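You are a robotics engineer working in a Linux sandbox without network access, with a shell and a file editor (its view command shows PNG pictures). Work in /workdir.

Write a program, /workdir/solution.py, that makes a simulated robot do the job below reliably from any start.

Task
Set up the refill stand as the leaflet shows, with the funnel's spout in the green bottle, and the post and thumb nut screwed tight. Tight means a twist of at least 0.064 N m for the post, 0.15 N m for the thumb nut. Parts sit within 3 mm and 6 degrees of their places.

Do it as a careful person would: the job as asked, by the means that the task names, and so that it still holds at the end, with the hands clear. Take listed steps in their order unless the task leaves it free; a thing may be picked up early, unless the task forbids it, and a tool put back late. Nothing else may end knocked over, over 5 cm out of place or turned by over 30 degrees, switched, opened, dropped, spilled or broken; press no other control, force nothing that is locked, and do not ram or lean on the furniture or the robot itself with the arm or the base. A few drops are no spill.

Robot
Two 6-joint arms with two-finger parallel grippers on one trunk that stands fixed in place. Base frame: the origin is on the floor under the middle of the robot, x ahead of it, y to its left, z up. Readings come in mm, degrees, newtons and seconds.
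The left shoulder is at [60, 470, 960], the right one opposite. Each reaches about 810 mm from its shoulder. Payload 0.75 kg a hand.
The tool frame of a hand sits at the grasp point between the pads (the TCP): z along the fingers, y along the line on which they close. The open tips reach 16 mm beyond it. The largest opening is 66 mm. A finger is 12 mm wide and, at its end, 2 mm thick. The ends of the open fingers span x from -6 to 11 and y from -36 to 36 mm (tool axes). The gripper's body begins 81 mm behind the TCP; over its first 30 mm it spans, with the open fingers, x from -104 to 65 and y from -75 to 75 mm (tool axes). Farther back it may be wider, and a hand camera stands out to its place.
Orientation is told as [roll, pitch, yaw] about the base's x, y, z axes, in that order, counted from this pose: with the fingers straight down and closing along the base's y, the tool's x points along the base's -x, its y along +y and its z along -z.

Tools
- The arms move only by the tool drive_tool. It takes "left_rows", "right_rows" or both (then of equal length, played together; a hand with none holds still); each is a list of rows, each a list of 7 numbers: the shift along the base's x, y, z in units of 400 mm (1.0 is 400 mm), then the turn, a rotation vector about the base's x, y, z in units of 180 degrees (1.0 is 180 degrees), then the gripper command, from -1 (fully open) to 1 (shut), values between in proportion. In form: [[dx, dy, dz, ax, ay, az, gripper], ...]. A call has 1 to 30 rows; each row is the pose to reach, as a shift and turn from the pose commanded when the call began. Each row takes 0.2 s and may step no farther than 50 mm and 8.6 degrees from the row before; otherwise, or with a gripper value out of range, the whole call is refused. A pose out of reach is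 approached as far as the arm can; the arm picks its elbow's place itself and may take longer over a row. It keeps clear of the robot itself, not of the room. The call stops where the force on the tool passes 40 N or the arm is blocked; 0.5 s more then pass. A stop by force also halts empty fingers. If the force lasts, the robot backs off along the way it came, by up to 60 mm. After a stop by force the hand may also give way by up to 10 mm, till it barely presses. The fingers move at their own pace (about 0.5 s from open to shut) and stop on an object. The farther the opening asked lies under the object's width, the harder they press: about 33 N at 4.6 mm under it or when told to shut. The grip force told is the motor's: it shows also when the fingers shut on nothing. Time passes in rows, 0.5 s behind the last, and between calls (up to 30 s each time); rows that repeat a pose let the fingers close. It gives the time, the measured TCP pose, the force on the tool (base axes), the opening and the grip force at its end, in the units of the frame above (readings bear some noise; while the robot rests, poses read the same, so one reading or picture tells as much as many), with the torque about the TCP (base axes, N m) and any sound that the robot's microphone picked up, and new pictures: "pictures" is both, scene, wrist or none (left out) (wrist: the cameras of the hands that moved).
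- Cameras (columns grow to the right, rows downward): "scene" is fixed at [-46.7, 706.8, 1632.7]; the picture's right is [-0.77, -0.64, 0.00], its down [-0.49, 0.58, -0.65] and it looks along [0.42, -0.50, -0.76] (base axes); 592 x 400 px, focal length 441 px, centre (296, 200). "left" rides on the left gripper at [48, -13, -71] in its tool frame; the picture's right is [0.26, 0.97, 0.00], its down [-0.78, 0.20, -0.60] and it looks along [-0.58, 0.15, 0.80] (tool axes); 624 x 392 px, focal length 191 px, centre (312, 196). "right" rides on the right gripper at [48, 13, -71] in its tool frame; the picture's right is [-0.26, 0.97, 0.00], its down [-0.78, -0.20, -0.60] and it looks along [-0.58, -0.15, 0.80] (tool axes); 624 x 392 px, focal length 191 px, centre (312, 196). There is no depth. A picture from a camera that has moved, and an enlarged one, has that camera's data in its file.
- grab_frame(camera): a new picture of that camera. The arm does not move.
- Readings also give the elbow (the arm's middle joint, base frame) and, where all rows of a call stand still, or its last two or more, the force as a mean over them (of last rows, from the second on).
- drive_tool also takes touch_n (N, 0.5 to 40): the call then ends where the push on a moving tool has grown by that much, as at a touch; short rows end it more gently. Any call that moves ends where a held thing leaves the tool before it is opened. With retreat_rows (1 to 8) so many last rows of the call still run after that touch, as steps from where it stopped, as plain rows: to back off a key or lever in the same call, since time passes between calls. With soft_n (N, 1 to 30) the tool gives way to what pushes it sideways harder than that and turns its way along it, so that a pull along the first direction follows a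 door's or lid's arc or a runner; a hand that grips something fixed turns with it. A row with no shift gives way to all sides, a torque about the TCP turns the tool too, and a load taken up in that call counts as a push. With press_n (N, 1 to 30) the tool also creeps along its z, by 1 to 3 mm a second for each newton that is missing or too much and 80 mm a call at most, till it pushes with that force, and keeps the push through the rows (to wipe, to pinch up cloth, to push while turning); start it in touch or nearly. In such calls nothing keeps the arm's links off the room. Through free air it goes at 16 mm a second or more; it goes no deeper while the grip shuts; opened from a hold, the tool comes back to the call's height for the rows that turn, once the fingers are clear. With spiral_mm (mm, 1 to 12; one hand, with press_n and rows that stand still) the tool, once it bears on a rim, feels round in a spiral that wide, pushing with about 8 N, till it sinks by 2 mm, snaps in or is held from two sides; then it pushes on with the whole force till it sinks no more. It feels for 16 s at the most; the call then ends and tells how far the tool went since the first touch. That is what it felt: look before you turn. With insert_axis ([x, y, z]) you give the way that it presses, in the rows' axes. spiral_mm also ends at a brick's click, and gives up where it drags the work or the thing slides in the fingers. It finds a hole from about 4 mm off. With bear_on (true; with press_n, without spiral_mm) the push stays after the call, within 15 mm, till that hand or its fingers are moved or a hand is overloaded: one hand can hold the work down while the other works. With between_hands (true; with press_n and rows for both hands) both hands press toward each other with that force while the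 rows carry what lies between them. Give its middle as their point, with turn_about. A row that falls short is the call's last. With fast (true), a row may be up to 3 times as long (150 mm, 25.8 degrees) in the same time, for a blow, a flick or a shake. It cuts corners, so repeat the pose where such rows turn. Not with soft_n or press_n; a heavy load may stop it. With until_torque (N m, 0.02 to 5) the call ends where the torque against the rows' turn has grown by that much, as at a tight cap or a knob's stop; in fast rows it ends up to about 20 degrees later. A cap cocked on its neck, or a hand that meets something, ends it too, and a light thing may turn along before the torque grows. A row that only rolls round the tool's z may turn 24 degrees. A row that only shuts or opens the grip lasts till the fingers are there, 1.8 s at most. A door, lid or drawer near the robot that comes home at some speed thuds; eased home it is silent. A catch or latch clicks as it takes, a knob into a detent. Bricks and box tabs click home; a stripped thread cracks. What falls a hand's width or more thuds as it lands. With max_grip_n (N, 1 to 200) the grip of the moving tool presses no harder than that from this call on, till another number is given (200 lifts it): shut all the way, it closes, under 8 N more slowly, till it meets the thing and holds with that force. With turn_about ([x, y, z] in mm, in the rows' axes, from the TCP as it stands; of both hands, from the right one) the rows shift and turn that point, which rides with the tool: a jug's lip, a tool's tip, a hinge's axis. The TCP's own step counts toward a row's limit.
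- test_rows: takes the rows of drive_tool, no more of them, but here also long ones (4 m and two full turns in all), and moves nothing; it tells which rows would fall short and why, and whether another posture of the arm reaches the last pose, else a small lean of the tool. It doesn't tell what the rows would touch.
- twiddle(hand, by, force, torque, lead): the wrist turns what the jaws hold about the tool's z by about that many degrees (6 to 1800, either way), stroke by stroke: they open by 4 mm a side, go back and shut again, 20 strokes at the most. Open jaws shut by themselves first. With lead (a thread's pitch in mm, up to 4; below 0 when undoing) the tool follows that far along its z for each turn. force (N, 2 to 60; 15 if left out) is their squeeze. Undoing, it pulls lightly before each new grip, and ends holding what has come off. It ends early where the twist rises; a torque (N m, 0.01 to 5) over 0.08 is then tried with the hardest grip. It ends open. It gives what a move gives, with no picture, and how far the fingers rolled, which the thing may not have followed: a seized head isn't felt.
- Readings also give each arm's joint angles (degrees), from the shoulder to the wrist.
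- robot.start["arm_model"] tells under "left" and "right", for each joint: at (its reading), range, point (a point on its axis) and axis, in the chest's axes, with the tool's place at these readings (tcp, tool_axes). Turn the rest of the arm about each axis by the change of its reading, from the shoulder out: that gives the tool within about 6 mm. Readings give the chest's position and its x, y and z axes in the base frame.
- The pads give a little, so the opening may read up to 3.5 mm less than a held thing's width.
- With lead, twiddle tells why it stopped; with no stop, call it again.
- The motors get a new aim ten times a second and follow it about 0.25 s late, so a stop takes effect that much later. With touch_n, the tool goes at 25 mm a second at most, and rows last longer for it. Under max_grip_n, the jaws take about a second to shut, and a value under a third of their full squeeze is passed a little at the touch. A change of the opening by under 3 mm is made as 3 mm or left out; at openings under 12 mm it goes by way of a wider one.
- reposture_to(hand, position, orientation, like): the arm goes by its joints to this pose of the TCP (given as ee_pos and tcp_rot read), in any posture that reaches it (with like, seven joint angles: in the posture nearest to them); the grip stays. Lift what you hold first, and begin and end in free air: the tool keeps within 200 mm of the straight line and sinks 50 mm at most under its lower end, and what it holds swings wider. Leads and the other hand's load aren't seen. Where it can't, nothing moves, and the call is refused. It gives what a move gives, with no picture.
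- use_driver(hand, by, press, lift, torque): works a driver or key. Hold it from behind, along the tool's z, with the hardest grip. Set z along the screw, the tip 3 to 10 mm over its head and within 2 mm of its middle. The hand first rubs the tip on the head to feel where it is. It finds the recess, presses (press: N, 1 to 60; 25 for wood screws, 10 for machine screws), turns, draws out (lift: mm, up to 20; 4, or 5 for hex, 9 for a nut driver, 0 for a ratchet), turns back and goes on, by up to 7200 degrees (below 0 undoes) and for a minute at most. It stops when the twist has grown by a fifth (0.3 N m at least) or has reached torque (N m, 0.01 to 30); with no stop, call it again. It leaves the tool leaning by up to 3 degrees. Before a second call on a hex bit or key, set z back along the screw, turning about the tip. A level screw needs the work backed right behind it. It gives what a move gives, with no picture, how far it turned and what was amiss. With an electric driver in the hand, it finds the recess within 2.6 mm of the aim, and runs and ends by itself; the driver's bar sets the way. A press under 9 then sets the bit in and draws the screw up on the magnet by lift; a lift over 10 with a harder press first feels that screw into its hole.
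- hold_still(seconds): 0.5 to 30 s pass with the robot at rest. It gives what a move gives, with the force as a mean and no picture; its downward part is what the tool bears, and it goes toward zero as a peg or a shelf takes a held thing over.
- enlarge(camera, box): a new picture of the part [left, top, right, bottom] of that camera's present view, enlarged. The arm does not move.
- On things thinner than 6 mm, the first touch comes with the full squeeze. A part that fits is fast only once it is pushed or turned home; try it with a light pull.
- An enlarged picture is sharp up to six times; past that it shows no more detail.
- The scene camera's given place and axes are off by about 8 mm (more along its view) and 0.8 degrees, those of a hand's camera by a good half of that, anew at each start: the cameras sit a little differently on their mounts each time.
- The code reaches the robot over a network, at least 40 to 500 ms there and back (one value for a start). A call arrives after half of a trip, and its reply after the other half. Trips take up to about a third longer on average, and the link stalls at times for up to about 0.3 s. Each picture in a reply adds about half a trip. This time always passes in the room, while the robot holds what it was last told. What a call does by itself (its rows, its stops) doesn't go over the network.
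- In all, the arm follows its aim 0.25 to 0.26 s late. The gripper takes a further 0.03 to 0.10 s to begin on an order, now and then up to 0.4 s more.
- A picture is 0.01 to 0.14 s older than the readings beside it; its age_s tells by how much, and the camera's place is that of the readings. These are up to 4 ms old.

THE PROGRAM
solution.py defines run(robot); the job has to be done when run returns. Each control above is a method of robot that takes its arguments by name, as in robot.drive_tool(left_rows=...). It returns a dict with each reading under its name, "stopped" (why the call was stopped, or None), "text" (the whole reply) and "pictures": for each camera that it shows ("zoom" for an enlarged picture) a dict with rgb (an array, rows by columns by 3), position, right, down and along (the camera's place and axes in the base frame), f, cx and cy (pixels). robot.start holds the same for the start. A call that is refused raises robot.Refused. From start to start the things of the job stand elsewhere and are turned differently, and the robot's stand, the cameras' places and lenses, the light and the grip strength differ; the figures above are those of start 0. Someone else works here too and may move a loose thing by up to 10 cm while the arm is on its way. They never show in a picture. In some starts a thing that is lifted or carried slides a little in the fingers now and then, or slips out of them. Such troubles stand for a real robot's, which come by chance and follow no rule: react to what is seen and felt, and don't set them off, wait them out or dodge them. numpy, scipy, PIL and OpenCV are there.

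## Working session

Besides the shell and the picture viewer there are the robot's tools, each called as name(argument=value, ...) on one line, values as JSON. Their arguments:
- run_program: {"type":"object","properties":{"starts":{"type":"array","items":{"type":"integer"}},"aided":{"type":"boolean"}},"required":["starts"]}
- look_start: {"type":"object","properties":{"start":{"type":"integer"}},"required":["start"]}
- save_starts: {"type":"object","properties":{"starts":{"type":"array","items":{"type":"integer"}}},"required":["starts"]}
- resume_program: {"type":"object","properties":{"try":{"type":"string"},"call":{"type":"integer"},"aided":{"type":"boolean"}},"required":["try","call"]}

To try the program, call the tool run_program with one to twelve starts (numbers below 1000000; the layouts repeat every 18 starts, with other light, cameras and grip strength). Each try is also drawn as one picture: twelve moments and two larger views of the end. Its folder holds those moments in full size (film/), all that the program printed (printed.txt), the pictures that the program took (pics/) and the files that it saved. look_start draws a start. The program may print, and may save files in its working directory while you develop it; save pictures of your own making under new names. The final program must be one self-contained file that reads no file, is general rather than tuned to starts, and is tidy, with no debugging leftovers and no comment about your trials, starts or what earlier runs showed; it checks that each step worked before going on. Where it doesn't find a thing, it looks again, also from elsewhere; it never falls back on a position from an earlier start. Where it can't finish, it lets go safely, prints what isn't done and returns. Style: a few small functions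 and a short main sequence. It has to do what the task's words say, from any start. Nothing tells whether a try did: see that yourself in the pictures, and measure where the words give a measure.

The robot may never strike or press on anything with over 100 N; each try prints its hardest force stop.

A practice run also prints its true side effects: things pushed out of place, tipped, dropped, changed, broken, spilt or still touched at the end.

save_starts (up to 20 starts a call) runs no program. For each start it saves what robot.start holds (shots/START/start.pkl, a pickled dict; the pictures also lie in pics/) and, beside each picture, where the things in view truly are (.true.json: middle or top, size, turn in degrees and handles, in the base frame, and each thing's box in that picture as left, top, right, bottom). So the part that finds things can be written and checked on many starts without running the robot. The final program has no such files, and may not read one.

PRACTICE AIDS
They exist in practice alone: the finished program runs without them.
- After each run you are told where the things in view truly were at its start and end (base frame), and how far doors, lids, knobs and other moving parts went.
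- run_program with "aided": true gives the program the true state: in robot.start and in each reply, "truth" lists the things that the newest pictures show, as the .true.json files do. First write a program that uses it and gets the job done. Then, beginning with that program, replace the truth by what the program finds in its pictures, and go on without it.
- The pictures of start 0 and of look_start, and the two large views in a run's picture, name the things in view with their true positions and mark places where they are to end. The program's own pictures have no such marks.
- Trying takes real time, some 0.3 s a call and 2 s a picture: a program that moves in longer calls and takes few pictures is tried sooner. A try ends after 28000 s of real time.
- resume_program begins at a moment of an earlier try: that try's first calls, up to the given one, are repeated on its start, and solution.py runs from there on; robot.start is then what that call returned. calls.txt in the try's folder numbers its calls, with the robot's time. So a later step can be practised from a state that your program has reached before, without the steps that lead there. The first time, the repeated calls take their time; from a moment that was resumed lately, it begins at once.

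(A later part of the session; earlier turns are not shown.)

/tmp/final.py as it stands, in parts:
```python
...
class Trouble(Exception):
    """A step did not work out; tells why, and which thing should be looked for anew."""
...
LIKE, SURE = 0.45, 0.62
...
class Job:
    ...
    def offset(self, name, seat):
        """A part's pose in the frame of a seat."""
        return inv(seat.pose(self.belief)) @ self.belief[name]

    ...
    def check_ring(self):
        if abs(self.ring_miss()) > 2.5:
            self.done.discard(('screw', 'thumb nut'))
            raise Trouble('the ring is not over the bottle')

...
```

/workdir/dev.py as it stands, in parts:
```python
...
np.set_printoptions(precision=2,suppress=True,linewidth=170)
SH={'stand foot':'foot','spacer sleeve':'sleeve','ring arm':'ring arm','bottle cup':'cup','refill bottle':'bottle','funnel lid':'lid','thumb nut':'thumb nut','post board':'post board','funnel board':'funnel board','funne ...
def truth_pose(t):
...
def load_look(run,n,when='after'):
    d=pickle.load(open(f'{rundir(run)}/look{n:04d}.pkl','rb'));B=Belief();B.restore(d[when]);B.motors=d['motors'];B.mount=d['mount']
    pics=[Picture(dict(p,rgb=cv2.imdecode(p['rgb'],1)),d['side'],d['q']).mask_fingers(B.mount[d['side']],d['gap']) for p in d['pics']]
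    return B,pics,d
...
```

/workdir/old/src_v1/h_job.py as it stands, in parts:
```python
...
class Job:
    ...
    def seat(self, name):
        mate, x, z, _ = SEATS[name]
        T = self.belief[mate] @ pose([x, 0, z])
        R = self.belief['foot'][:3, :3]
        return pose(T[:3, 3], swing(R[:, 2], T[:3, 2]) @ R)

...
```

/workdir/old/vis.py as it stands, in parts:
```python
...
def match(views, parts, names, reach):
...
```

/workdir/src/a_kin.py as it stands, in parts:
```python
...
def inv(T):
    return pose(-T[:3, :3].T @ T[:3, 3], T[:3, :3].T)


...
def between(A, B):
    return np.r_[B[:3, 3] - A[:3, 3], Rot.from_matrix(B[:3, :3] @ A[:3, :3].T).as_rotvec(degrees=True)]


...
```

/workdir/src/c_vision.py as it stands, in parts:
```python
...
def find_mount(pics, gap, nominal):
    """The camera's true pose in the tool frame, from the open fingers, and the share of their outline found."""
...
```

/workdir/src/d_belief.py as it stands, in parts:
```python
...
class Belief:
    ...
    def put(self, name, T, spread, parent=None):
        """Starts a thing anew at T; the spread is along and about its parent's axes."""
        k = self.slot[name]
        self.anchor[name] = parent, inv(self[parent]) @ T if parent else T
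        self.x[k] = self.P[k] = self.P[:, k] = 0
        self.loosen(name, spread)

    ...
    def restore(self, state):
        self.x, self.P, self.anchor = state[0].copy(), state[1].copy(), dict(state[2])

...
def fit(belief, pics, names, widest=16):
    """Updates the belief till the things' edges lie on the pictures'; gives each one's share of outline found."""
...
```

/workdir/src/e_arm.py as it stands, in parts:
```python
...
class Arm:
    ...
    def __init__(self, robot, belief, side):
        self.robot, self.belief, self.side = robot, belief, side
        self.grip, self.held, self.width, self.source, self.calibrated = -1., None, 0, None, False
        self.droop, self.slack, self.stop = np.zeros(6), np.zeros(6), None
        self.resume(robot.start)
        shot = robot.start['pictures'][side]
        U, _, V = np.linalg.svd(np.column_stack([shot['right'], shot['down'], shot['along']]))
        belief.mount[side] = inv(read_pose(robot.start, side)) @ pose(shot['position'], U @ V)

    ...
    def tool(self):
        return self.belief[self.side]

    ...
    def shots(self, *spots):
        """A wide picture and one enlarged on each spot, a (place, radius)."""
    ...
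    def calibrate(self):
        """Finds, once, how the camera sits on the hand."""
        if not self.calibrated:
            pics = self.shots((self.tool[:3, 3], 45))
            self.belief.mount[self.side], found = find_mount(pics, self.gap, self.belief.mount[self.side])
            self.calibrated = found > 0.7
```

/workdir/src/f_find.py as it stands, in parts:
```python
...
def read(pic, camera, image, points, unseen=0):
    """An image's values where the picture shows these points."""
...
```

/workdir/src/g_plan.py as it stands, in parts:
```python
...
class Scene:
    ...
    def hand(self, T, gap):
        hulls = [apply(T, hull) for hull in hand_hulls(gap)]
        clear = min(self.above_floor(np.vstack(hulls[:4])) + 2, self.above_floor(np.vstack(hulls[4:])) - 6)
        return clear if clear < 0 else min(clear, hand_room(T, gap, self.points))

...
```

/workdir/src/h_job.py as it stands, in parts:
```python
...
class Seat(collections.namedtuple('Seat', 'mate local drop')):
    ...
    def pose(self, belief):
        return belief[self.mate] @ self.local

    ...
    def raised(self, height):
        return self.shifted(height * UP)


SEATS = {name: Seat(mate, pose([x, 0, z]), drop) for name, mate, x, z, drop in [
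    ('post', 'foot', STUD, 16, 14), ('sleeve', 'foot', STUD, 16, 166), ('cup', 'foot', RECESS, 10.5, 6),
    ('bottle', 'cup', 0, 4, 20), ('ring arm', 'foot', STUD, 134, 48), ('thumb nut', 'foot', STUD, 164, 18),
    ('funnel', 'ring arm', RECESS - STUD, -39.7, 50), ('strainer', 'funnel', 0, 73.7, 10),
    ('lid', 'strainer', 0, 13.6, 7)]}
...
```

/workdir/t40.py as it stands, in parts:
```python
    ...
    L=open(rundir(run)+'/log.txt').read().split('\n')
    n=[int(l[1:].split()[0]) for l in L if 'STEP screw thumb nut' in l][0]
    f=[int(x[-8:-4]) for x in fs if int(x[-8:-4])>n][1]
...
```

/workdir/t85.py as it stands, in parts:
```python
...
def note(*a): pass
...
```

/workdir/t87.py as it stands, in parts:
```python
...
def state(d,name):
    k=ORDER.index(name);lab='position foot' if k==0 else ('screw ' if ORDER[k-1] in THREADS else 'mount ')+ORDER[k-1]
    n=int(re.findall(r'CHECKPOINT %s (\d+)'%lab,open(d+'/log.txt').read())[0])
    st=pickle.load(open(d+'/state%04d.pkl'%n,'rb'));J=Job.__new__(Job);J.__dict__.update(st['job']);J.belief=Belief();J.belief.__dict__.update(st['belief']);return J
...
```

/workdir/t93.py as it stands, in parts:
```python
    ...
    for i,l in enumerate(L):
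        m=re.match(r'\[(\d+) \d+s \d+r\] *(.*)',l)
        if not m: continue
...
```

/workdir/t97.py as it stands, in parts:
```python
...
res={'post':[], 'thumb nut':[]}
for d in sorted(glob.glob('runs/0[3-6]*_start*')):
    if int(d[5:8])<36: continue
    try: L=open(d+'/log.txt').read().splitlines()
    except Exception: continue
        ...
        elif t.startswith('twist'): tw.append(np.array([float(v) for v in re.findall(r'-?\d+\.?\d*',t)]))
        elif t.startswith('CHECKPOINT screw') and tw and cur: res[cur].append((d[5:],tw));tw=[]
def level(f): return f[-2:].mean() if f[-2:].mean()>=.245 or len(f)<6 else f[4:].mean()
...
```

```bash
cd /workdir; export OMP_NUM_THREADS=1; cat > e.py <<'E'
from tools.sub import sub
sub('e','''        """Finds, once, how the camera sits on the hand."""
        if not self.calibrated:
            pics = self.shots((self.tool[:3, 3], 45))
            self.belief.mount[self.side], found = find_mount(pics, self.gap, self.belief.mount[self.side])
            self.calibrated = found > 0.7
''','''        """Finds how the camera sits on the hand, unless nearly all of the fingers' outline has borne that out."""
        if self.calibration < 0.94:
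            mount, found = find_mount(self.shots((self.tool[:3, 3], 45)), self.gap, self.belief.mount[self.side])
            note('mount', self.side, between(self.belief.mount[self.side], mount), found)
            if found > self.calibration:
                self.belief.mount[self.side], self.calibration = mount, found
''')
sub('e',"self.source, self.calibrated = -1., None, 0, None, False","self.source, self.calibration = -1., None, 0, None, 0")
E
python3 e.py; cat > t104.py <<'E'
from dev import *
import re
rows=[]
for d in sorted(glob.glob('runs/0[3-6]*_start*')):
    if int(d[5:8])<40: continue
    try: L=open(d+'/log.txt').read().splitlines()
    except Exception: continue
    cur=None
    for l in L:
        m=re.match(r'\[(\d+) \d+s \d+r\] *(.*)',l)
        if not m: continue
        c,t=int(m[1]),m[2]
        if t.startswith('STEP'): cur=t=='STEP screw thumb nut';mm=0;z0=None;looks=[]
        if not cur: continue
        if t.startswith('stroke'): mm+=(float(t.split()[2])+150)/290
        if t.startswith('look right'): looks.append(c)
        if t.startswith('CHECKPOINT screw'):
            run=d[5:].replace('_start',':');out=[]
            for c in (looks[1],looks[-1]):
                B,pics,_=load_look(run,c);seat=SEATS['thumb nut'];st=B.state();r=[]
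                for z in (0,6):
                    B.put('thumb nut',seat.raised(z).pose(B),[.3,.3,3,.5,.5,1],'foot')
                    sc=fit(B,pics,['thumb nut','ring arm','sleeve','foot'],4).get('thumb nut',0)
                    r.append(((inv(seat.pose(B))@B['thumb nut'])[2,3],sc));B.restore(st)
                out.append(np.ravel(r))
            print(run,'turned %.1f'%mm,'before',out[0],'after',out[1],flush=True);cur=None
E
python3 t104.py > v/t104.txt; wc -l v/t104.txt; head -70 v/t104.txt
```

```text
72 v/t104.txt
042:103 turned 7.4 before [8.96 0.82 8.97 0.82] after [1.35 0.8  1.38 0.8 ]
042:104 turned 7.5 before [8.9  0.81 8.95 0.81] after [1.84 0.77 1.94 0.77]
042:107 turned 7.6 before [8.28 0.83 8.31 0.83] after [1.18 0.82 1.22 0.82]
042:108 turned 7.5 before [8.75 0.81 8.78 0.81] after [1.26 0.77 1.3  0.77]
042:114 turned 6.9 before [8.01 0.83 8.02 0.83] after [0.9  0.8  1.   0.79]
042:115 turned 7.5 before [8.86 0.82 8.9  0.82] after [1.55 0.78 1.61 0.78]
042:116 turned 7.4 before [9.02 0.82 9.06 0.82] after [2.16 0.77 2.31 0.77]
042:117 turned 7.6 before [9.16 0.82 9.17 0.82] after [1.71 0.78 1.83 0.78]
044:118 turned 7.6 before [9.06 0.82 9.09 0.82] after [1.89 0.79 1.89 0.8 ]
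044:119 turned 7.5 before [9.02 0.82 9.02 0.82] after [2.84 0.76 2.89 0.76]
044:120 turned 7.4 before [8.86 0.82 8.87 0.82] after [2.04 0.75 2.18 0.75]
044:121 turned 7.4 before [8.51 0.82 8.53 0.82] after [1.29 0.79 1.33 0.79]
044:122 turned 7.0 before [2.93 0.48 9.03 0.81] after [2.4  0.77 2.52 0.77]
044:123 turned 7.5 before [8.94 0.82 8.96 0.82] after [1.21 0.77 1.29 0.77]
044:124 turned 7.5 before [8.3  0.79 8.32 0.79] after [0.95 0.78 1.06 0.78]
044:125 turned 7.5 before [8.93 0.81 8.96 0.81] after [1.57 0.76 1.65 0.76]
044:126 turned 7.5 before [8.97 0.82 9.01 0.82] after [1.   0.8  0.88 0.82]
044:127 turned 7.5 before [8.97 0.81 9.   0.81] after [1.82 0.78 1.94 0.78]
044:128 turned 7.6 before [8.88 0.8  8.89 0.81] after [2.11 0.78 2.19 0.78]
049:133 turned 7.5 before [8.81 0.82 8.85 0.82] after [1.01 0.8  1.19 0.82]
049:136 turned 7.6 before [9.24 0.83 9.27 0.83] after [2.04 0.78 2.1  0.78]
049:137 turned 7.4 before [8.95 0.83 8.97 0.83] after [2.25 0.73 2.41 0.72]
049:139 turned 7.5 before [8.68 0.82 8.71 0.82] after [1.43 0.77 1.48 0.77]
049:140 turned 7.3 before [2.8  0.48 8.89 0.82] after [2.2  0.76 2.34 0.77]
049:141 turned 7.4 before [9.33 0.83 9.35 0.83] after [1.93 0.78 2.04 0.79]
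050:142 turned 7.7 before [8.99 0.81 9.03 0.81] after [1.31 0.77 1.43 0.77]
050:143 turned 7.5 before [8.81 0.82 8.86 0.82] after [1.7  0.77 2.06 0.79]
050:144 turned 7.5 before [8.69 0.82 8.73 0.82] after [1.49 0.79 1.49 0.8 ]
050:145 turned 7.7 before [8.86 0.83 8.91 0.83] after [0.9  0.74 1.01 0.75]
050:146 turned 7.5 before [9.13 0.83 9.15 0.83] after [1.65 0.79 1.71 0.79]
050:147 turned 7.4 before [4.75 0.5  8.83 0.83] after [1.91 0.73 2.13 0.72]
050:148 turned 7.7 before [8.87 0.81 8.89 0.81] after [1.42 0.78 1.44 0.79]
050:149 turned 7.6 before [8.33 0.82 8.35 0.82] after [0.67 0.79 0.67 0.79]
050:150 turned 7.5 before [9.21 0.81 9.24 0.81] after [1.47 0.8  1.51 0.8 ]
050:151 turned 7.4 before [9.38 0.82 9.41 0.82] after [1.58 0.77 1.66 0.76]
050:152 turned 7.5 before [8.68 0.82 8.71 0.82] after [1.97 0.74 2.02 0.73]
050:153 turned 6.9 before [9.04 0.83 9.07 0.83] after [1.47 0.78 1.62 0.8 ]
053:154 turned 7.4 before [8.89 0.81 8.92 0.81] after [1.74 0.76 1.93 0.8 ]
053:155 turned 7.7 before [8.91 0.83 8.94 0.83] after [1.57 0.72 1.66 0.71]
053:156 turned 7.6 before [3.89 0.48 8.88 0.81] after [2.02 0.77 2.13 0.77]
053:157 turned 7.5 before [8.23 0.82 8.27 0.82] after [1.04 0.8  1.2  0.82]
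053:158 turned 7.6 before [8.73 0.82 8.8  0.82] after [2.57 0.78 2.69 0.78]
053:159 turned 7.4 before [9.03 0.82 9.07 0.82] after [1.34 0.77 1.36 0.77]
053:160 turned 7.4 before [8.85 0.82 8.87 0.82] after [1.74 0.77 1.81 0.79]
053:161 turned 7.4 before [8.79 0.81 8.82 0.81] after [1.43 0.79 1.69 0.8 ]
053:162 turned 7.7 before [8.73 0.8  8.76 0.8 ] after [0.66 0.78 0.84 0.79]
053:163 turned 7.4 before [8.82 0.82 8.84 0.82] after [1.55 0.79 1.66 0.8 ]
053:164 turned 7.5 before [2.86 0.47 9.21 0.82] after [2.54 0.78 2.72 0.78]
053:165 turned 7.5 before [9.08 0.81 9.09 0.81] after [2.03 0.76 2.17 0.75]
055:142 turned 7.4 before [8.99 0.81 9.02 0.81] after [1.89 0.78 1.99 0.77]
055:145 turned 7.5 before [8.58 0.83 8.61 0.83] after [1.63 0.77 1.73 0.77]
055:151 turned 7.6 before [9.38 0.81 9.4  0.81] after [1.97 0.8  2.01 0.8 ]
055:154 turned 7.5 before [8.84 0.82 8.88 0.82] after [1.16 0.78 1.22 0.76]
055:160 turned 7.7 before [8.98 0.81 9.   0.81] after [1.57 0.78 1.62 0.77]
055:163 turned 7.6 before [8.5  0.82 8.52 0.82] after [1.83 0.77 1.99 0.78]
056:142 turned 7.4 before [8.52 0.81 8.55 0.81] after [1.33 0.77 1.33 0.78]
056:143 turned 7.3 before [8.32 0.82 8.37 0.82] after [1.17 0.78 1.16 0.78]
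056:144 turned 7.7 before [8.96 0.82 8.99 0.82] after [1.32 0.79 1.36 0.81]
056:145 turned 7.4 before [8.82 0.82 8.85 0.82] after [1.64 0.77 1.74 0.76]
056:147 turned 8.6 before [8.83 0.83 8.85 0.83] after [1.76 0.76 1.92 0.76]
056:148 turned 8.1 before [8.61 0.8  8.62 0.8 ] after [1.35 0.78 1.42 0.79]
056:151 turned 7.3 before [8.74 0.81 8.77 0.81] after [0.88 0.78 0.86 0.78]
056:152 turned 7.5 before [8.64 0.83 8.65 0.83] after [1.32 0.8  1.29 0.79]
056:153 turned 7.4 before [9.59 0.82 9.62 0.82] after [2.5  0.78 2.61 0.78]
059:155 turned 7.5 before [9.13 0.84 9.16 0.84] after [1.65 0.75 1.74 0.76]
059:157 turned 7.6 before [9.49 0.83 9.55 0.83] after [1.83 0.79 1.9  0.79]
059:158 turned 7.7 before [8.67 0.83 8.71 0.83] after [2.57 0.78 2.69 0.77]
059:159 turned 7.6 before [9.22 0.81 9.25 0.81] after [1.37 0.76 1.56 0.78]
059:160 turned 7.4 before [8.89 0.81 8.92 0.82] after [2.06 0.77 2.14 0.77]
059:161 turned 7.5 before [8.94 0.82 8.95 0.82] after [2.14 0.78 2.18 0.78]
```

```bash
cd /workdir; export OMP_NUM_THREADS=1; cat > e.py <<'E'
from tools.sub import sub
sub('h','''    def screw(self, name):
''','''    def check_nut(self, arm):
        """Insists that a hand's last look does not show the thumb nut standing high; a twist alone may be a jam."""
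        belief, name = self.belief, 'thumb nut'
        before = belief.state()
        belief.put(name, SEATS[name].raised(6).pose(belief), [.3, .3, 3, .5, .5, 1], 'foot')
        scores = fit(belief, arm.pics, [name, 'ring arm', 'sleeve', 'foot'], 4)
        note('nut height', self.offset(name, SEATS[name])[2, 3], scores)
        if scores.get(name, 0) > SURE and self.offset(name, SEATS[name])[2, 3] > 4.5:
            raise Trouble('the thumb nut is not down on the ring arm')
        belief.restore(before)

    def screw(self, name):
''')
sub('h','''        if helper:
            self.check_ring(1.3)
''','''        if helper:
            self.check_nut(arm)
            self.check_ring(1.3)
''')
E
python3 e.py; cat > t105.py <<'E'
from dev import *
import re,types
res={0:[],1:[]}
for d in sorted(glob.glob('runs/05[03]_start*')):
    cur=None
    for l in open(d+'/log.txt'):
        m=re.match(r'\[(\d+) \d+s \d+r\] *(.*)',l)
        if not m: continue
        c,t=int(m[1]),m[2]
        if t.startswith('STEP'): cur=t=='STEP screw thumb nut';looks=[]
        if cur and t.startswith('look right'): looks.append(c)
        if cur and t.startswith('CHECKPOINT screw'):
            cur=None
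            for k,c in enumerate((looks[0],looks[-1])):
                B,pics,_=load_look(d[5:].replace('_start',':'),c);J=Job.__new__(Job);J.belief=B
                try: J.check_nut(types.SimpleNamespace(pics=pics));res[k].append(0)
                except Trouble: res[k].append(1)
print('high nuts flagged %d/%d; seated nuts flagged %d/%d'%(sum(res[0]),len(res[0]),sum(res[1]),len(res[1])))
E
python3 t105.py; python3 tools/final.py; cp solution.py old/final_v14.py; cp -r src old/src_v14; diff old/final_v13.py solution.py
```

```text
high nuts flagged 24/24; seated nuts flagged 0/24
2064 lines 103480 chars
386c386
<     shifts = np.mgrid[-12:13, -12:13, -12:13].reshape(3, -1).T
---
>     shifts = np.mgrid[-14:15, -14:15, -26:27:1.5].reshape(3, -1).T @ nominal[:3, :3].T
669c669
<         self.grip, self.held, self.width, self.source, self.calibrated = -1., None, 0, None, False
---
>         self.grip, self.held, self.width, self.source, self.calibration = -1., None, 0, None, 0
846,850c846,850
<         """Finds, once, how the camera sits on the hand."""
<         if not self.calibrated:
<             pics = self.shots((self.tool[:3, 3], 45))
<             self.belief.mount[self.side], found = find_mount(pics, self.gap, self.belief.mount[self.side])
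<             self.calibrated = found > 0.7
---
>         """Finds how the camera sits on the hand, unless nearly all of the fingers' outline has borne that out."""
>         if self.calibration < 0.94:
>             mount, found = find_mount(self.shots((self.tool[:3, 3], 45)), self.gap, self.belief.mount[self.side])
>             if found > self.calibration:
>                 self.belief.mount[self.side], self.calibration = mount, found
1948a1949,1958
>     def check_nut(self, arm):
>         """Insists that a hand's last look does not show the thumb nut standing high; a twist alone may be a jam."""
>         belief, name = self.belief, 'thumb nut'
>         before = belief.state()
>         belief.put(name, SEATS[name].raised(6).pose(belief), [.3, .3, 3, .5, .5, 1], 'foot')
>         scores = fit(belief, arm.pics, [name, 'ring arm', 'sleeve', 'foot'], 4)
>         if scores.get(name, 0) > SURE and self.offset(name, SEATS[name])[2, 3] > 4.5:
>             raise Trouble('the thumb nut is not down on the ring arm')
>         belief.restore(before)
> 
1981a1992
>             self.check_nut(arm)
```

run_program(starts=[201,202,203,204,205,206,207,208,209,210,211,212])

```text
start 201: the program ran to its end; ended at 2736 s after 1901 calls; force stops 1, the hardest at 43 N; side effects: none; picture: runs/065_start201/film.png
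truly, at the start (base frame, mm): stand foot middle [296.0, -90.0, 765.0], turned 168.0 degrees; spacer sleeve middle [363.0, -364.0, 815.0], turned -84.0 degrees; ring arm middle [285.0, -246.0, 771.0], turned 83.0 degrees; bottle cup middle [247.0, 281.0, 767.0], turned -167.0 degrees; refill bottle middle [326.0, 208.0, 802.0], turned -74.0 degrees; funnel middle [362.0, 78.0, 798.0], turned -116.0 degrees; strainer middle [267.0, 83.0, 766.0], turned 137.0 degrees; funnel lid middle [241.0, 194.0, 770.0], turned 82.0 degrees; post middle [352.0, -265.0, 839.0], turned -84.0 degrees; thumb nut middle [272.0, -406.0, 763.0], turned 124.0 degrees; funnel board middle [280.0, 171.0, 781.0], turned -84.0 degrees; refill stand leaflet middle [583.0, 141.0, 883.0], turned -85.0 degrees; fresh wet wipe middle [590.0, -341.0, 760.0], its own corners [[514.0, -322.0, 760.0], [515.0, -360.0, 760.0], [665.0, -360.0, 760.0], [664.0, -322.0, 760.0]], 65% lying open; pack of wet wipes middle [590.0, -342.0, 759.0]; crumpled wet wipe middle [544.0, -226.0, 762.0], its own corners [[478.0, -187.0, 778.0], [510.0, -263.0, 753.0], [580.0, -280.0, 770.0], [569.0, -183.0, 753.0]], 54% lying open; plastic basket middle [623.0, -293.0, 788.0], turned -90.0 degrees
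truly, at the end (base frame, mm): stand foot middle [298.0, -93.0, 765.0], turned 166.0 degrees; spacer sleeve middle [347.0, -106.0, 825.0], turned 168.0 degrees; ring arm middle [304.0, -95.0, 899.0], turned 166.0 degrees; bottle cup middle [270.0, -86.0, 772.0], turned -76.0 degrees; refill bottle middle [270.0, -86.0, 810.0], turned -121.0 degrees; funnel middle [270.0, -87.0, 886.0], turned -90.0 degrees; strainer middle [275.0, -87.0, 942.0], turned -64.0 degrees; funnel lid middle [261.0, -87.0, 931.0], turned -100.0 degrees; post middle [347.0, -106.0, 849.0], turned 5.0 degrees; thumb nut middle [347.0, -106.0, 921.0], turned 96.0 degrees; post board middle [292.0, -317.0, 775.0], turned -84.0 degrees; funnel board middle [280.0, 171.0, 781.0], turned -84.0 degrees; dish cloth middle [493.0, -642.0, 751.0], its own corners [[398.0, -543.0, 751.0], [393.0, -731.0, 751.0], [581.0, -738.0, 751.0], [587.0, -550.0, 751.0]], 100% lying open
truly, parts that move: foot talc flip lid turns from 0 (shut) to 150 (open) degrees: -0 at the start, -0 to -0 on the way, -0 at the end
Trying again: the lid is not where it was.
Trying again: the lid has turned in the fingers.
Trying again: the left arm stopped in row 4 (left hand): the force on the tool passed its limit at 43 N (the readings are from after the stop).
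Trying again: the lid is not where it was.
Trying again: the lid does not sit right.
Trying again: the strainer does not sit right.
Trying again: the strainer does not sit right.
Trying again: the strainer does not sit right.
Trying again: the strainer does not sit right.
Trying again: the strainer is the other way up.
Trying again: the strainer is the other way up.
Trying again: the strainer does not sit right.
Trying again: the strainer is the other way up.
Trying again: the strainer is the other way up.
Trying again: the strainer is the other way up.
Trying again: the strainer is the other way up.
Trying again: the strainer is the other way up.
Trying again: the lid is not where it was.
Trying again: the lid is not found.
Trying again: the lid is not found.
Trying again: the lid is not found.
Not done: mount the strainer, mount the lid, inspect the stand.

start 202: the program ran to its end; ended at 1349 s after 861 calls; force stops 0; side effects: none; picture: runs/065_start202/film.png
truly, at the start (base frame, mm): stand foot middle [462.0, -84.0, 765.0], turned 41.0 degrees; spacer sleeve middle [500.0, -361.0, 815.0], turned -90.0 degrees; ring arm middle [395.0, -384.0, 771.0], turned 100.0 degrees; bottle cup middle [346.0, 281.0, 768.0], turned -90.0 degrees; refill bottle middle [430.0, 270.0, 802.0], turned -113.0 degrees; funnel middle [524.0, 119.0, 771.0], turned -67.0 degrees; strainer middle [337.0, 131.0, 766.0], turned -90.0 degrees; funnel lid middle [400.0, 189.0, 770.0], turned -90.0 degrees; post middle [500.0, -261.0, 839.0], turned -90.0 degrees; thumb nut middle [348.0, -248.0, 763.0], turned 85.0 degrees; post board middle [435.0, -307.0, 775.0], turned -90.0 degrees; funnel board middle [404.0, 189.0, 781.0], turned -90.0 degrees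; crumpled wet wipe middle [694.0, -226.0, 762.0], its own corners [[628.0, -187.0, 778.0], [660.0, -263.0, 753.0], [730.0, -280.0, 770.0], [719.0, -183.0, 753.0]], 54% lying open
truly, at the end (base frame, mm): stand foot middle [442.0, -65.0, 765.0], turned 48.0 degrees; spacer sleeve middle [409.0, -102.0, 825.0], turned 110.0 degrees; ring arm middle [438.0, -70.0, 899.0], turned 48.0 degrees; bottle cup middle [461.0, -45.0, 772.0], turned 140.0 degrees; refill bottle middle [461.0, -45.0, 810.0], turned -2.0 degrees; funnel middle [462.0, -45.0, 886.0], turned -51.0 degrees; strainer middle [461.0, -45.0, 928.0], turned 16.0 degrees; funnel lid middle [461.0, -45.0, 946.0], turned -163.0 degrees; post middle [409.0, -102.0, 849.0], turned 30.0 degrees; thumb nut middle [409.0, -102.0, 921.0], turned 23.0 degrees; post board middle [434.0, -307.0, 775.0], turned -90.0 degrees; funnel board middle [404.0, 189.0, 781.0], turned -90.0 degrees
truly, parts that move: night lotion flip lid turns from 0 (shut) to 150 (open) degrees: -0 at the start, -0 to -0 on the way, -0 at the end; hand lotion flip lid turns from 0 (shut) to 150 (open) degrees: -0 at the start, -0 to -0 on the way, -0 at the end
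The stand is set up.

start 203: the program ran to its end; ended at 1208 s after 980 calls; force stops 0; side effects: none; picture: runs/065_start203/film.png
truly, at the start (base frame, mm): stand foot middle [398.0, -156.0, 765.0], turned 98.0 degrees; spacer sleeve middle [428.0, -443.0, 815.0], turned -94.0 degrees; ring arm middle [272.0, -489.0, 770.0], turned -84.0 degrees; bottle cup middle [296.0, 172.0, 768.0], turned -107.0 degrees; refill bottle middle [398.0, 243.0, 769.0], turned -2.0 degrees; funnel middle [474.0, 13.0, 770.0], turned -108.0 degrees; strainer middle [281.0, -31.0, 766.0], turned -94.0 degrees; funnel lid middle [351.0, 76.0, 770.0], turned -91.0 degrees; post middle [434.0, -343.0, 839.0], turned -94.0 degrees; thumb nut middle [349.0, -383.0, 763.0], turned 112.0 degrees; funnel board middle [354.0, 76.0, 781.0], turned -91.0 degrees; post board middle [366.0, -384.0, 775.0], turned -94.0 degrees; refill stand leaflet middle [627.0, 69.0, 883.0], turned -87.0 degrees; crumpled wet wipe middle [594.0, -326.0, 762.0], its own corners [[528.0, -287.0, 778.0], [560.0, -363.0, 753.0], [630.0, -380.0, 770.0], [619.0, -283.0, 753.0]], 54% lying open; fresh wet wipe middle [640.0, -441.0, 760.0], its own corners [[564.0, -422.0, 760.0], [565.0, -460.0, 760.0], [715.0, -460.0, 760.0], [714.0, -422.0, 760.0]], 65% lying open; pack of wet wipes middle [640.0, -442.0, 759.0]
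truly, at the end (base frame, mm): stand foot middle [375.0, -146.0, 765.0], turned 87.0 degrees; spacer sleeve middle [373.0, -196.0, 825.0], turned -5.0 degrees; ring arm middle [374.0, -153.0, 899.0], turned 87.0 degrees; bottle cup middle [377.0, -119.0, 772.0], turned -3.0 degrees; refill bottle middle [377.0, -120.0, 810.0], turned -89.0 degrees; funnel middle [377.0, -118.0, 886.0], turned -136.0 degrees; strainer middle [377.0, -118.0, 928.0], turned -79.0 degrees; funnel lid middle [377.0, -118.0, 946.0], turned -167.0 degrees; thumb nut middle [372.0, -196.0, 921.0], turned 80.0 degrees; post board middle [366.0, -384.0, 775.0], turned -94.0 degrees
truly, parts that move: foot talc flip lid turns from 0 (shut) to 150 (open) degrees: -0 at the start, -0 to -0 on the way, -0 at the end
The stand is set up.

start 204: the program ran to its end; ended at 1098 s after 913 calls; force stops 0; side effects: none; picture: runs/065_start204/film.png
truly, at the start (base frame, mm): stand foot middle [364.0, -51.0, 765.0], turned 91.0 degrees; spacer sleeve middle [421.0, -344.0, 815.0], turned -81.0 degrees; ring arm middle [302.0, -418.0, 769.0], turned -40.0 degrees; bottle cup middle [280.0, 263.0, 768.0], turned 48.0 degrees; refill bottle middle [501.0, 253.0, 769.0], turned 84.0 degrees; funnel middle [409.0, 163.0, 798.0], turned 128.0 degrees; strainer middle [243.0, 137.0, 766.0], turned 92.0 degrees; funnel lid middle [319.0, 177.0, 770.0], turned -93.0 degrees; post middle [406.0, -245.0, 839.0], turned -81.0 degrees; thumb nut middle [255.0, -247.0, 763.0], turned 34.0 degrees; funnel board middle [323.0, 177.0, 781.0], turned -93.0 degrees; post board middle [348.0, -299.0, 775.0], turned -81.0 degrees; refill stand leaflet middle [629.0, 109.0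, 883.0], turned -98.0 degrees; crumpled wet wipe middle [594.0, -226.0, 762.0], its own corners [[528.0, -187.0, 778.0], [560.0, -263.0, 753.0], [630.0, -280.0, 770.0], [619.0, -183.0, 753.0]], 54% lying open; fresh wet wipe middle [639.0, -341.0, 760.0], its own corners [[564.0, -323.0, 760.0], [564.0, -360.0, 760.0], [714.0, -360.0, 760.0], [714.0, -322.0, 760.0]], 65% lying open; pack of wet wipes middle [640.0, -342.0, 759.0]
truly, at the end (base frame, mm): stand foot middle [365.0, -51.0, 765.0], turned 91.0 degrees; spacer sleeve middle [366.0, -102.0, 825.0], turned 63.0 degrees; ring arm middle [366.0, -58.0, 899.0], turned 91.0 degrees; bottle cup middle [365.0, -23.0, 772.0], turned -17.0 degrees; refill bottle middle [365.0, -23.0, 810.0], turned -92.0 degrees; funnel middle [366.0, -24.0, 886.0], turned 66.0 degrees; strainer middle [366.0, -25.0, 928.0], turned 176.0 degrees; funnel lid middle [366.0, -26.0, 946.0], turned -78.0 degrees; post middle [366.0, -101.0, 849.0], turned 42.0 degrees; thumb nut middle [366.0, -101.0, 921.0], turned 33.0 degrees; post board middle [348.0, -299.0, 775.0], turned -82.0 degrees; funnel board middle [323.0, 177.0, 781.0], turned -93.0 degrees
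The stand is set up.

start 205: the program ran to its end; ended at 1270 s after 898 calls; force stops 0; side effects: none; picture: runs/065_start205/film.png
truly, at the start (base frame, mm): stand foot middle [491.0, -38.0, 765.0], turned 31.0 degrees; spacer sleeve middle [558.0, -328.0, 815.0], turned -89.0 degrees; ring arm middle [456.0, -349.0, 771.0], turned -172.0 degrees; bottle cup middle [433.0, 317.0, 768.0], turned 169.0 degrees; refill bottle middle [512.0, 332.0, 802.0], turned 34.0 degrees; funnel middle [561.0, 135.0, 798.0], turned -158.0 degrees; strainer middle [403.0, 114.0, 765.0], turned 91.0 degrees; funnel lid middle [481.0, 231.0, 770.0], turned -86.0 degrees; post middle [556.0, -228.0, 839.0], turned -89.0 degrees; thumb nut middle [392.0, -178.0, 762.0], turned 5.0 degrees; funnel board middle [485.0, 231.0, 781.0], turned -86.0 degrees; post board middle [492.0, -274.0, 775.0], turned -89.0 degrees; refill stand leaflet middle [780.0, 160.0, 883.0], turned -94.0 degrees
truly, at the end (base frame, mm): stand foot middle [458.0, -65.0, 765.0], turned 47.0 degrees; spacer sleeve middle [424.0, -101.0, 825.0], turned 78.0 degrees; ring arm middle [454.0, -69.0, 899.0], turned 46.0 degrees; bottle cup middle [478.0, -45.0, 772.0], turned 39.0 degrees; refill bottle middle [478.0, -44.0, 810.0], turned 37.0 degrees; funnel middle [477.0, -44.0, 886.0], turned -169.0 degrees; strainer middle [477.0, -43.0, 928.0], turned 12.0 degrees; funnel lid middle [477.0, -43.0, 946.0], turned 150.0 degrees; post middle [424.0, -101.0, 849.0], turned -171.0 degrees; thumb nut middle [424.0, -101.0, 921.0], turned -48.0 degrees; post board middle [491.0, -274.0, 775.0], turned -89.0 degrees
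truly, parts that move: night lotion flip lid turns from 0 (shut) to 150 (open) degrees: -0 at the start, -0 to -0 on the way, -0 at the end; elbow rub flip lid turns from 0 (shut) to 150 (open) degrees: -0 at the start, -0 to -0 on the way, -0 at the end; hand lotion flip lid turns from 0 (shut) to 150 (open) degrees: -0 at the start, -0 to -0 on the way, -0 at the end
The stand is set up.

start 206: the program ran to its end; ended at 1191 s after 889 calls; force stops 0; side effects: none; picture: runs/065_start206/film.png
truly, at the start (base frame, mm): stand foot middle [362.0, -122.0, 765.0], turned 131.0 degrees; spacer sleeve middle [414.0, -421.0, 815.0], turned -79.0 degrees; ring arm middle [337.0, -426.0, 771.0], turned 88.0 degrees; bottle cup middle [258.0, 226.0, 768.0], turned -14.0 degrees; refill bottle middle [477.0, 240.0, 769.0], turned 99.0 degrees; funnel middle [486.0, 133.0, 768.0], turned 24.0 degrees; strainer middle [322.0, 61.0, 766.0], turned -80.0 degrees; funnel lid middle [324.0, 148.0, 770.0], turned -80.0 degrees; post middle [396.0, -323.0, 839.0], turned -79.0 degrees; thumb nut middle [413.0, -373.0, 763.0], turned -153.0 degrees; funnel board middle [327.0, 149.0, 781.0], turned -80.0 degrees; post board middle [340.0, -379.0, 775.0], turned -79.0 degrees; refill stand leaflet middle [638.0, 105.0, 883.0], turned -92.0 degrees; crumpled wet wipe middle [594.0, -276.0, 762.0], its own corners [[528.0, -237.0, 778.0], [560.0, -313.0, 753.0], [630.0, -330.0, 770.0], [619.0, -233.0, 753.0]], 54% lying open; fresh wet wipe middle [640.0, -391.0, 760.0], its own corners [[564.0, -372.0, 760.0], [565.0, -410.0, 760.0], [715.0, -410.0, 760.0], [714.0, -372.0, 760.0]], 65% lying open; pack of wet wipes middle [640.0, -392.0, 759.0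]
truly, at the end (base frame, mm): stand foot middle [362.0, -125.0, 765.0], turned 130.0 degrees; spacer sleeve middle [395.0, -163.0, 825.0], turned 50.0 degrees; ring arm middle [367.0, -130.0, 899.0], turned 130.0 degrees; bottle cup middle [345.0, -103.0, 772.0], turned 40.0 degrees; refill bottle middle [345.0, -103.0, 810.0], turned -82.0 degrees; funnel middle [345.0, -103.0, 886.0], turned -90.0 degrees; strainer middle [345.0, -103.0, 928.0], turned 149.0 degrees; funnel lid middle [344.0, -103.0, 946.0], turned -33.0 degrees; post middle [395.0, -163.0, 849.0], turned -100.0 degrees; thumb nut middle [395.0, -163.0, 921.0], turned 58.0 degrees; post board middle [339.0, -380.0, 775.0], turned -79.0 degrees
The stand is set up.

start 207: the program ran to its end; ended at 1168 s after 904 calls; force stops 0; side effects: none; picture: runs/065_start207/film.png
truly, at the start (base frame, mm): stand foot middle [442.0, 4.0, 765.0], turned 23.0 degrees; spacer sleeve middle [484.0, -263.0, 815.0], turned -80.0 degrees; ring arm middle [402.0, -301.0, 771.0], turned 129.0 degrees; bottle cup middle [319.0, 319.0, 768.0], turned 95.0 degrees; refill bottle middle [497.0, 308.0, 802.0], turned -87.0 degrees; funnel middle [442.0, 223.0, 798.0], turned -155.0 degrees; strainer middle [337.0, 132.0, 766.0], turned -90.0 degrees; funnel lid middle [315.0, 223.0, 770.0], turned -89.0 degrees; post middle [467.0, -165.0, 839.0], turned -80.0 degrees; thumb nut middle [308.0, -268.0, 762.0], turned 180.0 degrees; post board middle [410.0, -220.0, 775.0], turned -80.0 degrees; funnel board middle [385.0, 223.0, 781.0], turned -96.0 degrees; crumpled wet wipe middle [644.0, -176.0, 762.0], its own corners [[578.0, -137.0, 778.0], [610.0, -213.0, 753.0], [680.0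, -230.0, 770.0], [669.0, -133.0, 753.0]], 54% lying open; refill stand leaflet middle [677.0, 248.0, 883.0], turned -95.0 degrees; fresh wet wipe middle [689.0, -291.0, 760.0], its own corners [[614.0, -273.0, 760.0], [614.0, -310.0, 760.0], [764.0, -310.0, 760.0], [764.0, -272.0, 760.0]], 65% lying open; pack of wet wipes middle [690.0, -292.0, 759.0]
truly, at the end (base frame, mm): stand foot middle [391.0, -5.0, 765.0], turned 46.0 degrees; spacer sleeve middle [356.0, -41.0, 825.0], turned 47.0 degrees; ring arm middle [386.0, -10.0, 899.0], turned 46.0 degrees; bottle cup middle [411.0, 15.0, 772.0], turned -32.0 degrees; refill bottle middle [412.0, 15.0, 810.0], turned -122.0 degrees; funnel middle [410.0, 14.0, 886.0], turned -105.0 degrees; strainer middle [411.0, 14.0, 928.0], turned -152.0 degrees; funnel lid middle [411.0, 13.0, 946.0], turned 161.0 degrees; post middle [356.0, -41.0, 849.0], turned -138.0 degrees; thumb nut middle [356.0, -41.0, 921.0], turned -21.0 degrees; funnel board middle [385.0, 223.0, 781.0], turned -96.0 degrees; post board middle [410.0, -221.0, 775.0], turned -81.0 degrees
truly, parts that move: night lotion flip lid turns from 0 (shut) to 150 (open) degrees: -0 at the start, -0 to -0 on the way, -0 at the end; elbow rub flip lid turns from 0 (shut) to 150 (open) degrees: -0 at the start, -0 to -0 on the way, -0 at the end
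The stand is set up.

start 208: the program ran to its end; ended at 1208 s after 854 calls; force stops 0; side effects: none; picture: runs/065_start208/film.png
truly, at the start (base frame, mm): stand foot middle [343.0, -21.0, 765.0], turned 15.0 degrees; spacer sleeve middle [421.0, -332.0, 815.0], turned -87.0 degrees; ring arm middle [345.0, -280.0, 771.0], turned -87.0 degrees; bottle cup middle [249.0, 330.0, 768.0], turned -94.0 degrees; refill bottle middle [352.0, 340.0, 802.0], turned -177.0 degrees; funnel middle [415.0, 158.0, 792.0], turned -30.0 degrees; strainer middle [294.0, 184.0, 766.0], turned -35.0 degrees; funnel lid middle [309.0, 268.0, 770.0], turned -94.0 degrees; post middle [416.0, -232.0, 839.0], turned -87.0 degrees; thumb nut middle [275.0, -214.0, 763.0], turned -10.0 degrees; post board middle [353.0, -280.0, 775.0], turned -87.0 degrees; funnel board middle [313.0, 267.0, 781.0], turned -94.0 degrees; crumpled wet wipe middle [594.0, -176.0, 762.0], its own corners [[528.0, -137.0, 778.0], [560.0, -213.0, 753.0], [630.0, -230.0, 770.0], [619.0, -133.0, 753.0]], 54% lying open; refill stand leaflet middle [597.0, 216.0, 883.0], turned -93.0 degrees
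truly, at the end (base frame, mm): stand foot middle [373.0, -75.0, 765.0], turned 45.0 degrees; spacer sleeve middle [338.0, -110.0, 825.0], turned 76.0 degrees; ring arm middle [369.0, -80.0, 899.0], turned 45.0 degrees; bottle cup middle [393.0, -56.0, 772.0], turned 35.0 degrees; refill bottle middle [394.0, -57.0, 810.0], turned -149.0 degrees; funnel middle [393.0, -56.0, 886.0], turned 14.0 degrees; strainer middle [393.0, -56.0, 928.0], turned -156.0 degrees; funnel lid middle [393.0, -56.0, 946.0], turned -40.0 degrees; post middle [338.0, -111.0, 849.0], turned -119.0 degrees; thumb nut middle [338.0, -111.0, 921.0], turned 94.0 degrees; funnel board middle [312.0, 267.0, 781.0], turned -94.0 degrees; post board middle [353.0, -280.0, 775.0], turned -87.0 degrees
truly, parts that move: elbow rub flip lid turns from 0 (shut) to 150 (open) degrees: -0 at the start, -0 to -0 on the way, -0 at the end; night lotion flip lid turns from 0 (shut) to 150 (open) degrees: -0 at the start, -0 to -0 on the way, -0 at the end
The stand is set up.

start 209: the program ran to its end; ended at 1325 s after 918 calls; force stops 0; side effects: none; picture: runs/065_start209/film.png
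truly, at the start (base frame, mm): stand foot middle [392.0, -102.0, 765.0], turned 153.0 degrees; spacer sleeve middle [409.0, -439.0, 815.0], turned -89.0 degrees; ring arm middle [287.0, -303.0, 771.0], turned -150.0 degrees; bottle cup middle [286.0, 213.0, 768.0], turned -117.0 degrees; refill bottle middle [412.0, 193.0, 802.0], turned 23.0 degrees; funnel middle [465.0, 121.0, 772.0], turned -82.0 degrees; strainer middle [246.0, 56.0, 766.0], turned -73.0 degrees; funnel lid middle [343.0, 100.0, 770.0], turned 10.0 degrees; post middle [408.0, -339.0, 839.0], turned -89.0 degrees; thumb nut middle [456.0, -386.0, 761.0], turned -113.0 degrees; funnel board middle [320.0, 126.0, 781.0], turned -85.0 degrees; post board middle [343.0, -385.0, 775.0], turned -89.0 degrees; refill stand leaflet middle [610.0, 52.0, 883.0], turned -89.0 degrees; crumpled wet wipe middle [594.0, -276.0, 762.0], its own corners [[528.0, -237.0, 778.0], [560.0, -313.0, 753.0], [630.0, -330.0, 770.0], [619.0, -233.0, 753.0]], 54% lying open; fresh wet wipe middle [639.0, -391.0, 760.0], its own corners [[564.0, -373.0, 760.0], [564.0, -410.0, 760.0], [714.0, -410.0, 760.0], [714.0, -372.0, 760.0]], 65% lying open; pack of wet wipes middle [640.0, -392.0, 759.0]
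truly, at the end (base frame, mm): stand foot middle [393.0, -111.0, 765.0], turned 148.0 degrees; spacer sleeve middle [436.0, -138.0, 825.0], turned 118.0 degrees; ring arm middle [398.0, -115.0, 899.0], turned 148.0 degrees; bottle cup middle [370.0, -96.0, 772.0], turned -28.0 degrees; refill bottle middle [371.0, -97.0, 810.0], turned 79.0 degrees; funnel middle [370.0, -96.0, 886.0], turned -140.0 degrees; strainer middle [370.0, -96.0, 928.0], turned -7.0 degrees; funnel lid middle [371.0, -96.0, 946.0], turned -61.0 degrees; post middle [435.0, -138.0, 849.0], turned -130.0 degrees; thumb nut middle [435.0, -138.0, 921.0], turned -125.0 degrees; post board middle [344.0, -385.0, 775.0], turned -90.0 degrees
Trying again: the left arm stopped in row 5 (left hand): the held thing left the tool.
Trying again: the left arm stopped in row 5 (left hand): the held thing left the tool.
Trying again: the left arm stopped in row 6 (left hand): the held thing left the tool.
The stand is set up.

start 210: the program ran to its end; ended at 1416 s after 1009 calls; force stops 0; side effects: none; picture: runs/065_start210/film.png
truly, at the start (base frame, mm): stand foot middle [434.0, -105.0, 765.0], turned -158.0 degrees; spacer sleeve middle [478.0, -406.0, 815.0], turned -102.0 degrees; ring arm middle [418.0, -336.0, 771.0], turned -102.0 degrees; bottle cup middle [352.0, 227.0, 768.0], turned -85.0 degrees; refill bottle middle [465.0, 273.0, 802.0], turned 30.0 degrees; funnel middle [510.0, 165.0, 798.0], turned -63.0 degrees; strainer middle [408.0, 70.0, 766.0], turned 128.0 degrees; funnel lid middle [421.0, 175.0, 770.0], turned -85.0 degrees; post middle [499.0, -309.0, 839.0], turned -102.0 degrees; thumb nut middle [338.0, -347.0, 763.0], turned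 -129.0 degrees; post board middle [426.0, -338.0, 775.0], turned -102.0 degrees; funnel board middle [425.0, 175.0, 781.0], turned -85.0 degrees; crumpled wet wipe middle [694.0, -226.0, 762.0], its own corners [[628.0, -187.0, 778.0], [660.0, -263.0, 753.0], [730.0, -280.0, 770.0], [719.0, -183.0, 753.0]], 54% lying open
truly, at the end (base frame, mm): stand foot middle [389.0, -129.0, 765.0], turned 170.0 degrees; spacer sleeve middle [438.0, -138.0, 825.0], turned 67.0 degrees; ring arm middle [395.0, -130.0, 899.0], turned 170.0 degrees; bottle cup middle [361.0, -124.0, 772.0], turned 117.0 degrees; refill bottle middle [361.0, -125.0, 810.0], turned 39.0 degrees; funnel middle [361.0, -123.0, 886.0], turned -8.0 degrees; strainer middle [361.0, -122.0, 928.0], turned -178.0 degrees; funnel lid middle [361.0, -122.0, 946.0], turned 161.0 degrees; post middle [438.0, -138.0, 849.0], turned -9.0 degrees; thumb nut middle [438.0, -138.0, 921.0], turned 166.0 degrees; post board middle [426.0, -338.0, 775.0], turned -102.0 degrees
Trying again: the left arm stopped in row 5 (left hand): the held thing left the tool.
The stand is set up.

start 211: the program ran to its end; ended at 1447 s after 1104 calls; force stops 0; side effects: none; picture: runs/065_start211/film.png
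truly, at the start (base frame, mm): stand foot middle [477.0, -136.0, 765.0], turned -70.0 degrees; spacer sleeve middle [511.0, -402.0, 815.0], turned -85.0 degrees; ring arm middle [444.0, -447.0, 771.0], turned 101.0 degrees; bottle cup middle [383.0, 210.0, 768.0], turned 119.0 degrees; refill bottle middle [604.0, 197.0, 769.0], turned 103.0 degrees; funnel middle [547.0, 23.0, 798.0], turned 141.0 degrees; strainer middle [456.0, 12.0, 766.0], turned -26.0 degrees; funnel lid middle [476.0, 111.0, 770.0], turned 84.0 degrees; post middle [501.0, -303.0, 839.0], turned -85.0 degrees; thumb nut middle [377.0, -461.0, 761.0], turned -39.0 degrees; post board middle [441.0, -354.0, 775.0], turned -85.0 degrees; funnel board middle [452.0, 121.0, 781.0], turned -89.0 degrees; crumpled wet wipe middle [694.0, -276.0, 762.0], its own corners [[628.0, -237.0, 778.0], [660.0, -313.0, 753.0], [730.0, -330.0, 770.0], [719.0, -233.0, 753.0]], 54% lying open; fresh wet wipe middle [740.0, -391.0, 760.0], its own corners [[664.0, -372.0, 760.0], [665.0, -410.0, 760.0], [815.0, -410.0, 760.0], [814.0, -372.0, 760.0]], 65% lying open; pack of wet wipes middle [740.0, -392.0, 759.0]; plastic basket middle [773.0, -343.0, 788.0], turned -90.0 degrees
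truly, at the end (base frame, mm): stand foot middle [399.0, -104.0, 765.0], turned 57.0 degrees; spacer sleeve middle [372.0, -146.0, 825.0], turned 58.0 degrees; ring arm middle [395.0, -110.0, 899.0], turned 57.0 degrees; bottle cup middle [414.0, -81.0, 772.0], turned 33.0 degrees; refill bottle middle [415.0, -80.0, 810.0], turned -176.0 degrees; funnel middle [415.0, -82.0, 886.0], turned 112.0 degrees; strainer middle [414.0, -81.0, 928.0], turned -41.0 degrees; funnel lid middle [414.0, -81.0, 946.0], turned 144.0 degrees; post middle [372.0, -147.0, 849.0], turned 68.0 degrees; thumb nut middle [372.0, -147.0, 921.0], turned 77.0 degrees; post board middle [440.0, -354.0, 775.0], turned -84.0 degrees
truly, parts that move: hand lotion flip lid turns from 0 (shut) to 150 (open) degrees: -0 at the start, -0 to -0 on the way, -0 at the end
Trying again: the ring arm is not where it was.
Trying again: the right arm stopped in row 4 (right hand): the held thing left the tool.
The stand is set up.

start 212: the program ran to its end; ended at 1315 s after 1024 calls; force stops 0; side effects: none; picture: runs/065_start212/film.png
truly, at the start (base frame, mm): stand foot middle [426.0, -72.0, 765.0], turned -89.0 degrees; spacer sleeve middle [398.0, -397.0, 815.0], turned -94.0 degrees; ring arm middle [327.0, -257.0, 771.0], turned 22.0 degrees; bottle cup middle [266.0, 199.0, 768.0], turned -74.0 degrees; refill bottle middle [412.0, 262.0, 802.0], turned -107.0 degrees; funnel middle [464.0, 108.0, 798.0], turned -170.0 degrees; strainer middle [372.0, 82.0, 766.0], turned 66.0 degrees; funnel lid middle [344.0, 161.0, 770.0], turned -74.0 degrees; post middle [405.0, -298.0, 839.0], turned -94.0 degrees; thumb nut middle [448.0, -320.0, 762.0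], turned 169.0 degrees; funnel board middle [347.0, 162.0, 781.0], turned -74.0 degrees; refill stand leaflet middle [626.0, 133.0, 883.0], turned -87.0 degrees; post board middle [337.0, -338.0, 775.0], turned -94.0 degrees; crumpled wet wipe middle [594.0, -226.0, 762.0], its own corners [[528.0, -187.0, 778.0], [560.0, -263.0, 753.0], [630.0, -280.0, 770.0], [619.0, -183.0, 753.0]], 54% lying open; fresh wet wipe middle [639.0, -341.0, 760.0], its own corners [[564.0, -323.0, 760.0], [564.0, -360.0, 760.0], [714.0, -360.0, 760.0], [714.0, -322.0, 760.0]], 65% lying open; pack of wet wipes middle [640.0, -342.0, 759.0]
truly, at the end (base frame, mm): stand foot middle [371.0, -117.0, 765.0], turned 172.0 degrees; spacer sleeve middle [421.0, -124.0, 825.0], turned -88.0 degrees; ring arm middle [378.0, -117.0, 899.0], turned 172.0 degrees; bottle cup middle [344.0, -114.0, 772.0], turned 22.0 degrees; refill bottle middle [344.0, -114.0, 810.0], turned 122.0 degrees; funnel middle [344.0, -113.0, 886.0], turned 85.0 degrees; strainer middle [344.0, -114.0, 928.0], turned 7.0 degrees; funnel lid middle [345.0, -114.0, 946.0], turned 141.0 degrees; post middle [421.0, -124.0, 849.0], turned 121.0 degrees; thumb nut middle [421.0, -124.0, 921.0], turned -125.0 degrees; post board middle [335.0, -339.0, 775.0], turned -94.0 degrees; funnel board middle [347.0, 162.0, 781.0], turned -74.0 degrees
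truly, parts that move: elbow rub flip lid turns from 0 (shut) to 150 (open) degrees: -0 at the start, -0 to -0 on the way, -0 at the end; hand lotion flip lid turns from 0 (shut) to 150 (open) degrees: -0 at the start, -0 to -0 on the way, -0 at the end
The stand is set up.
```

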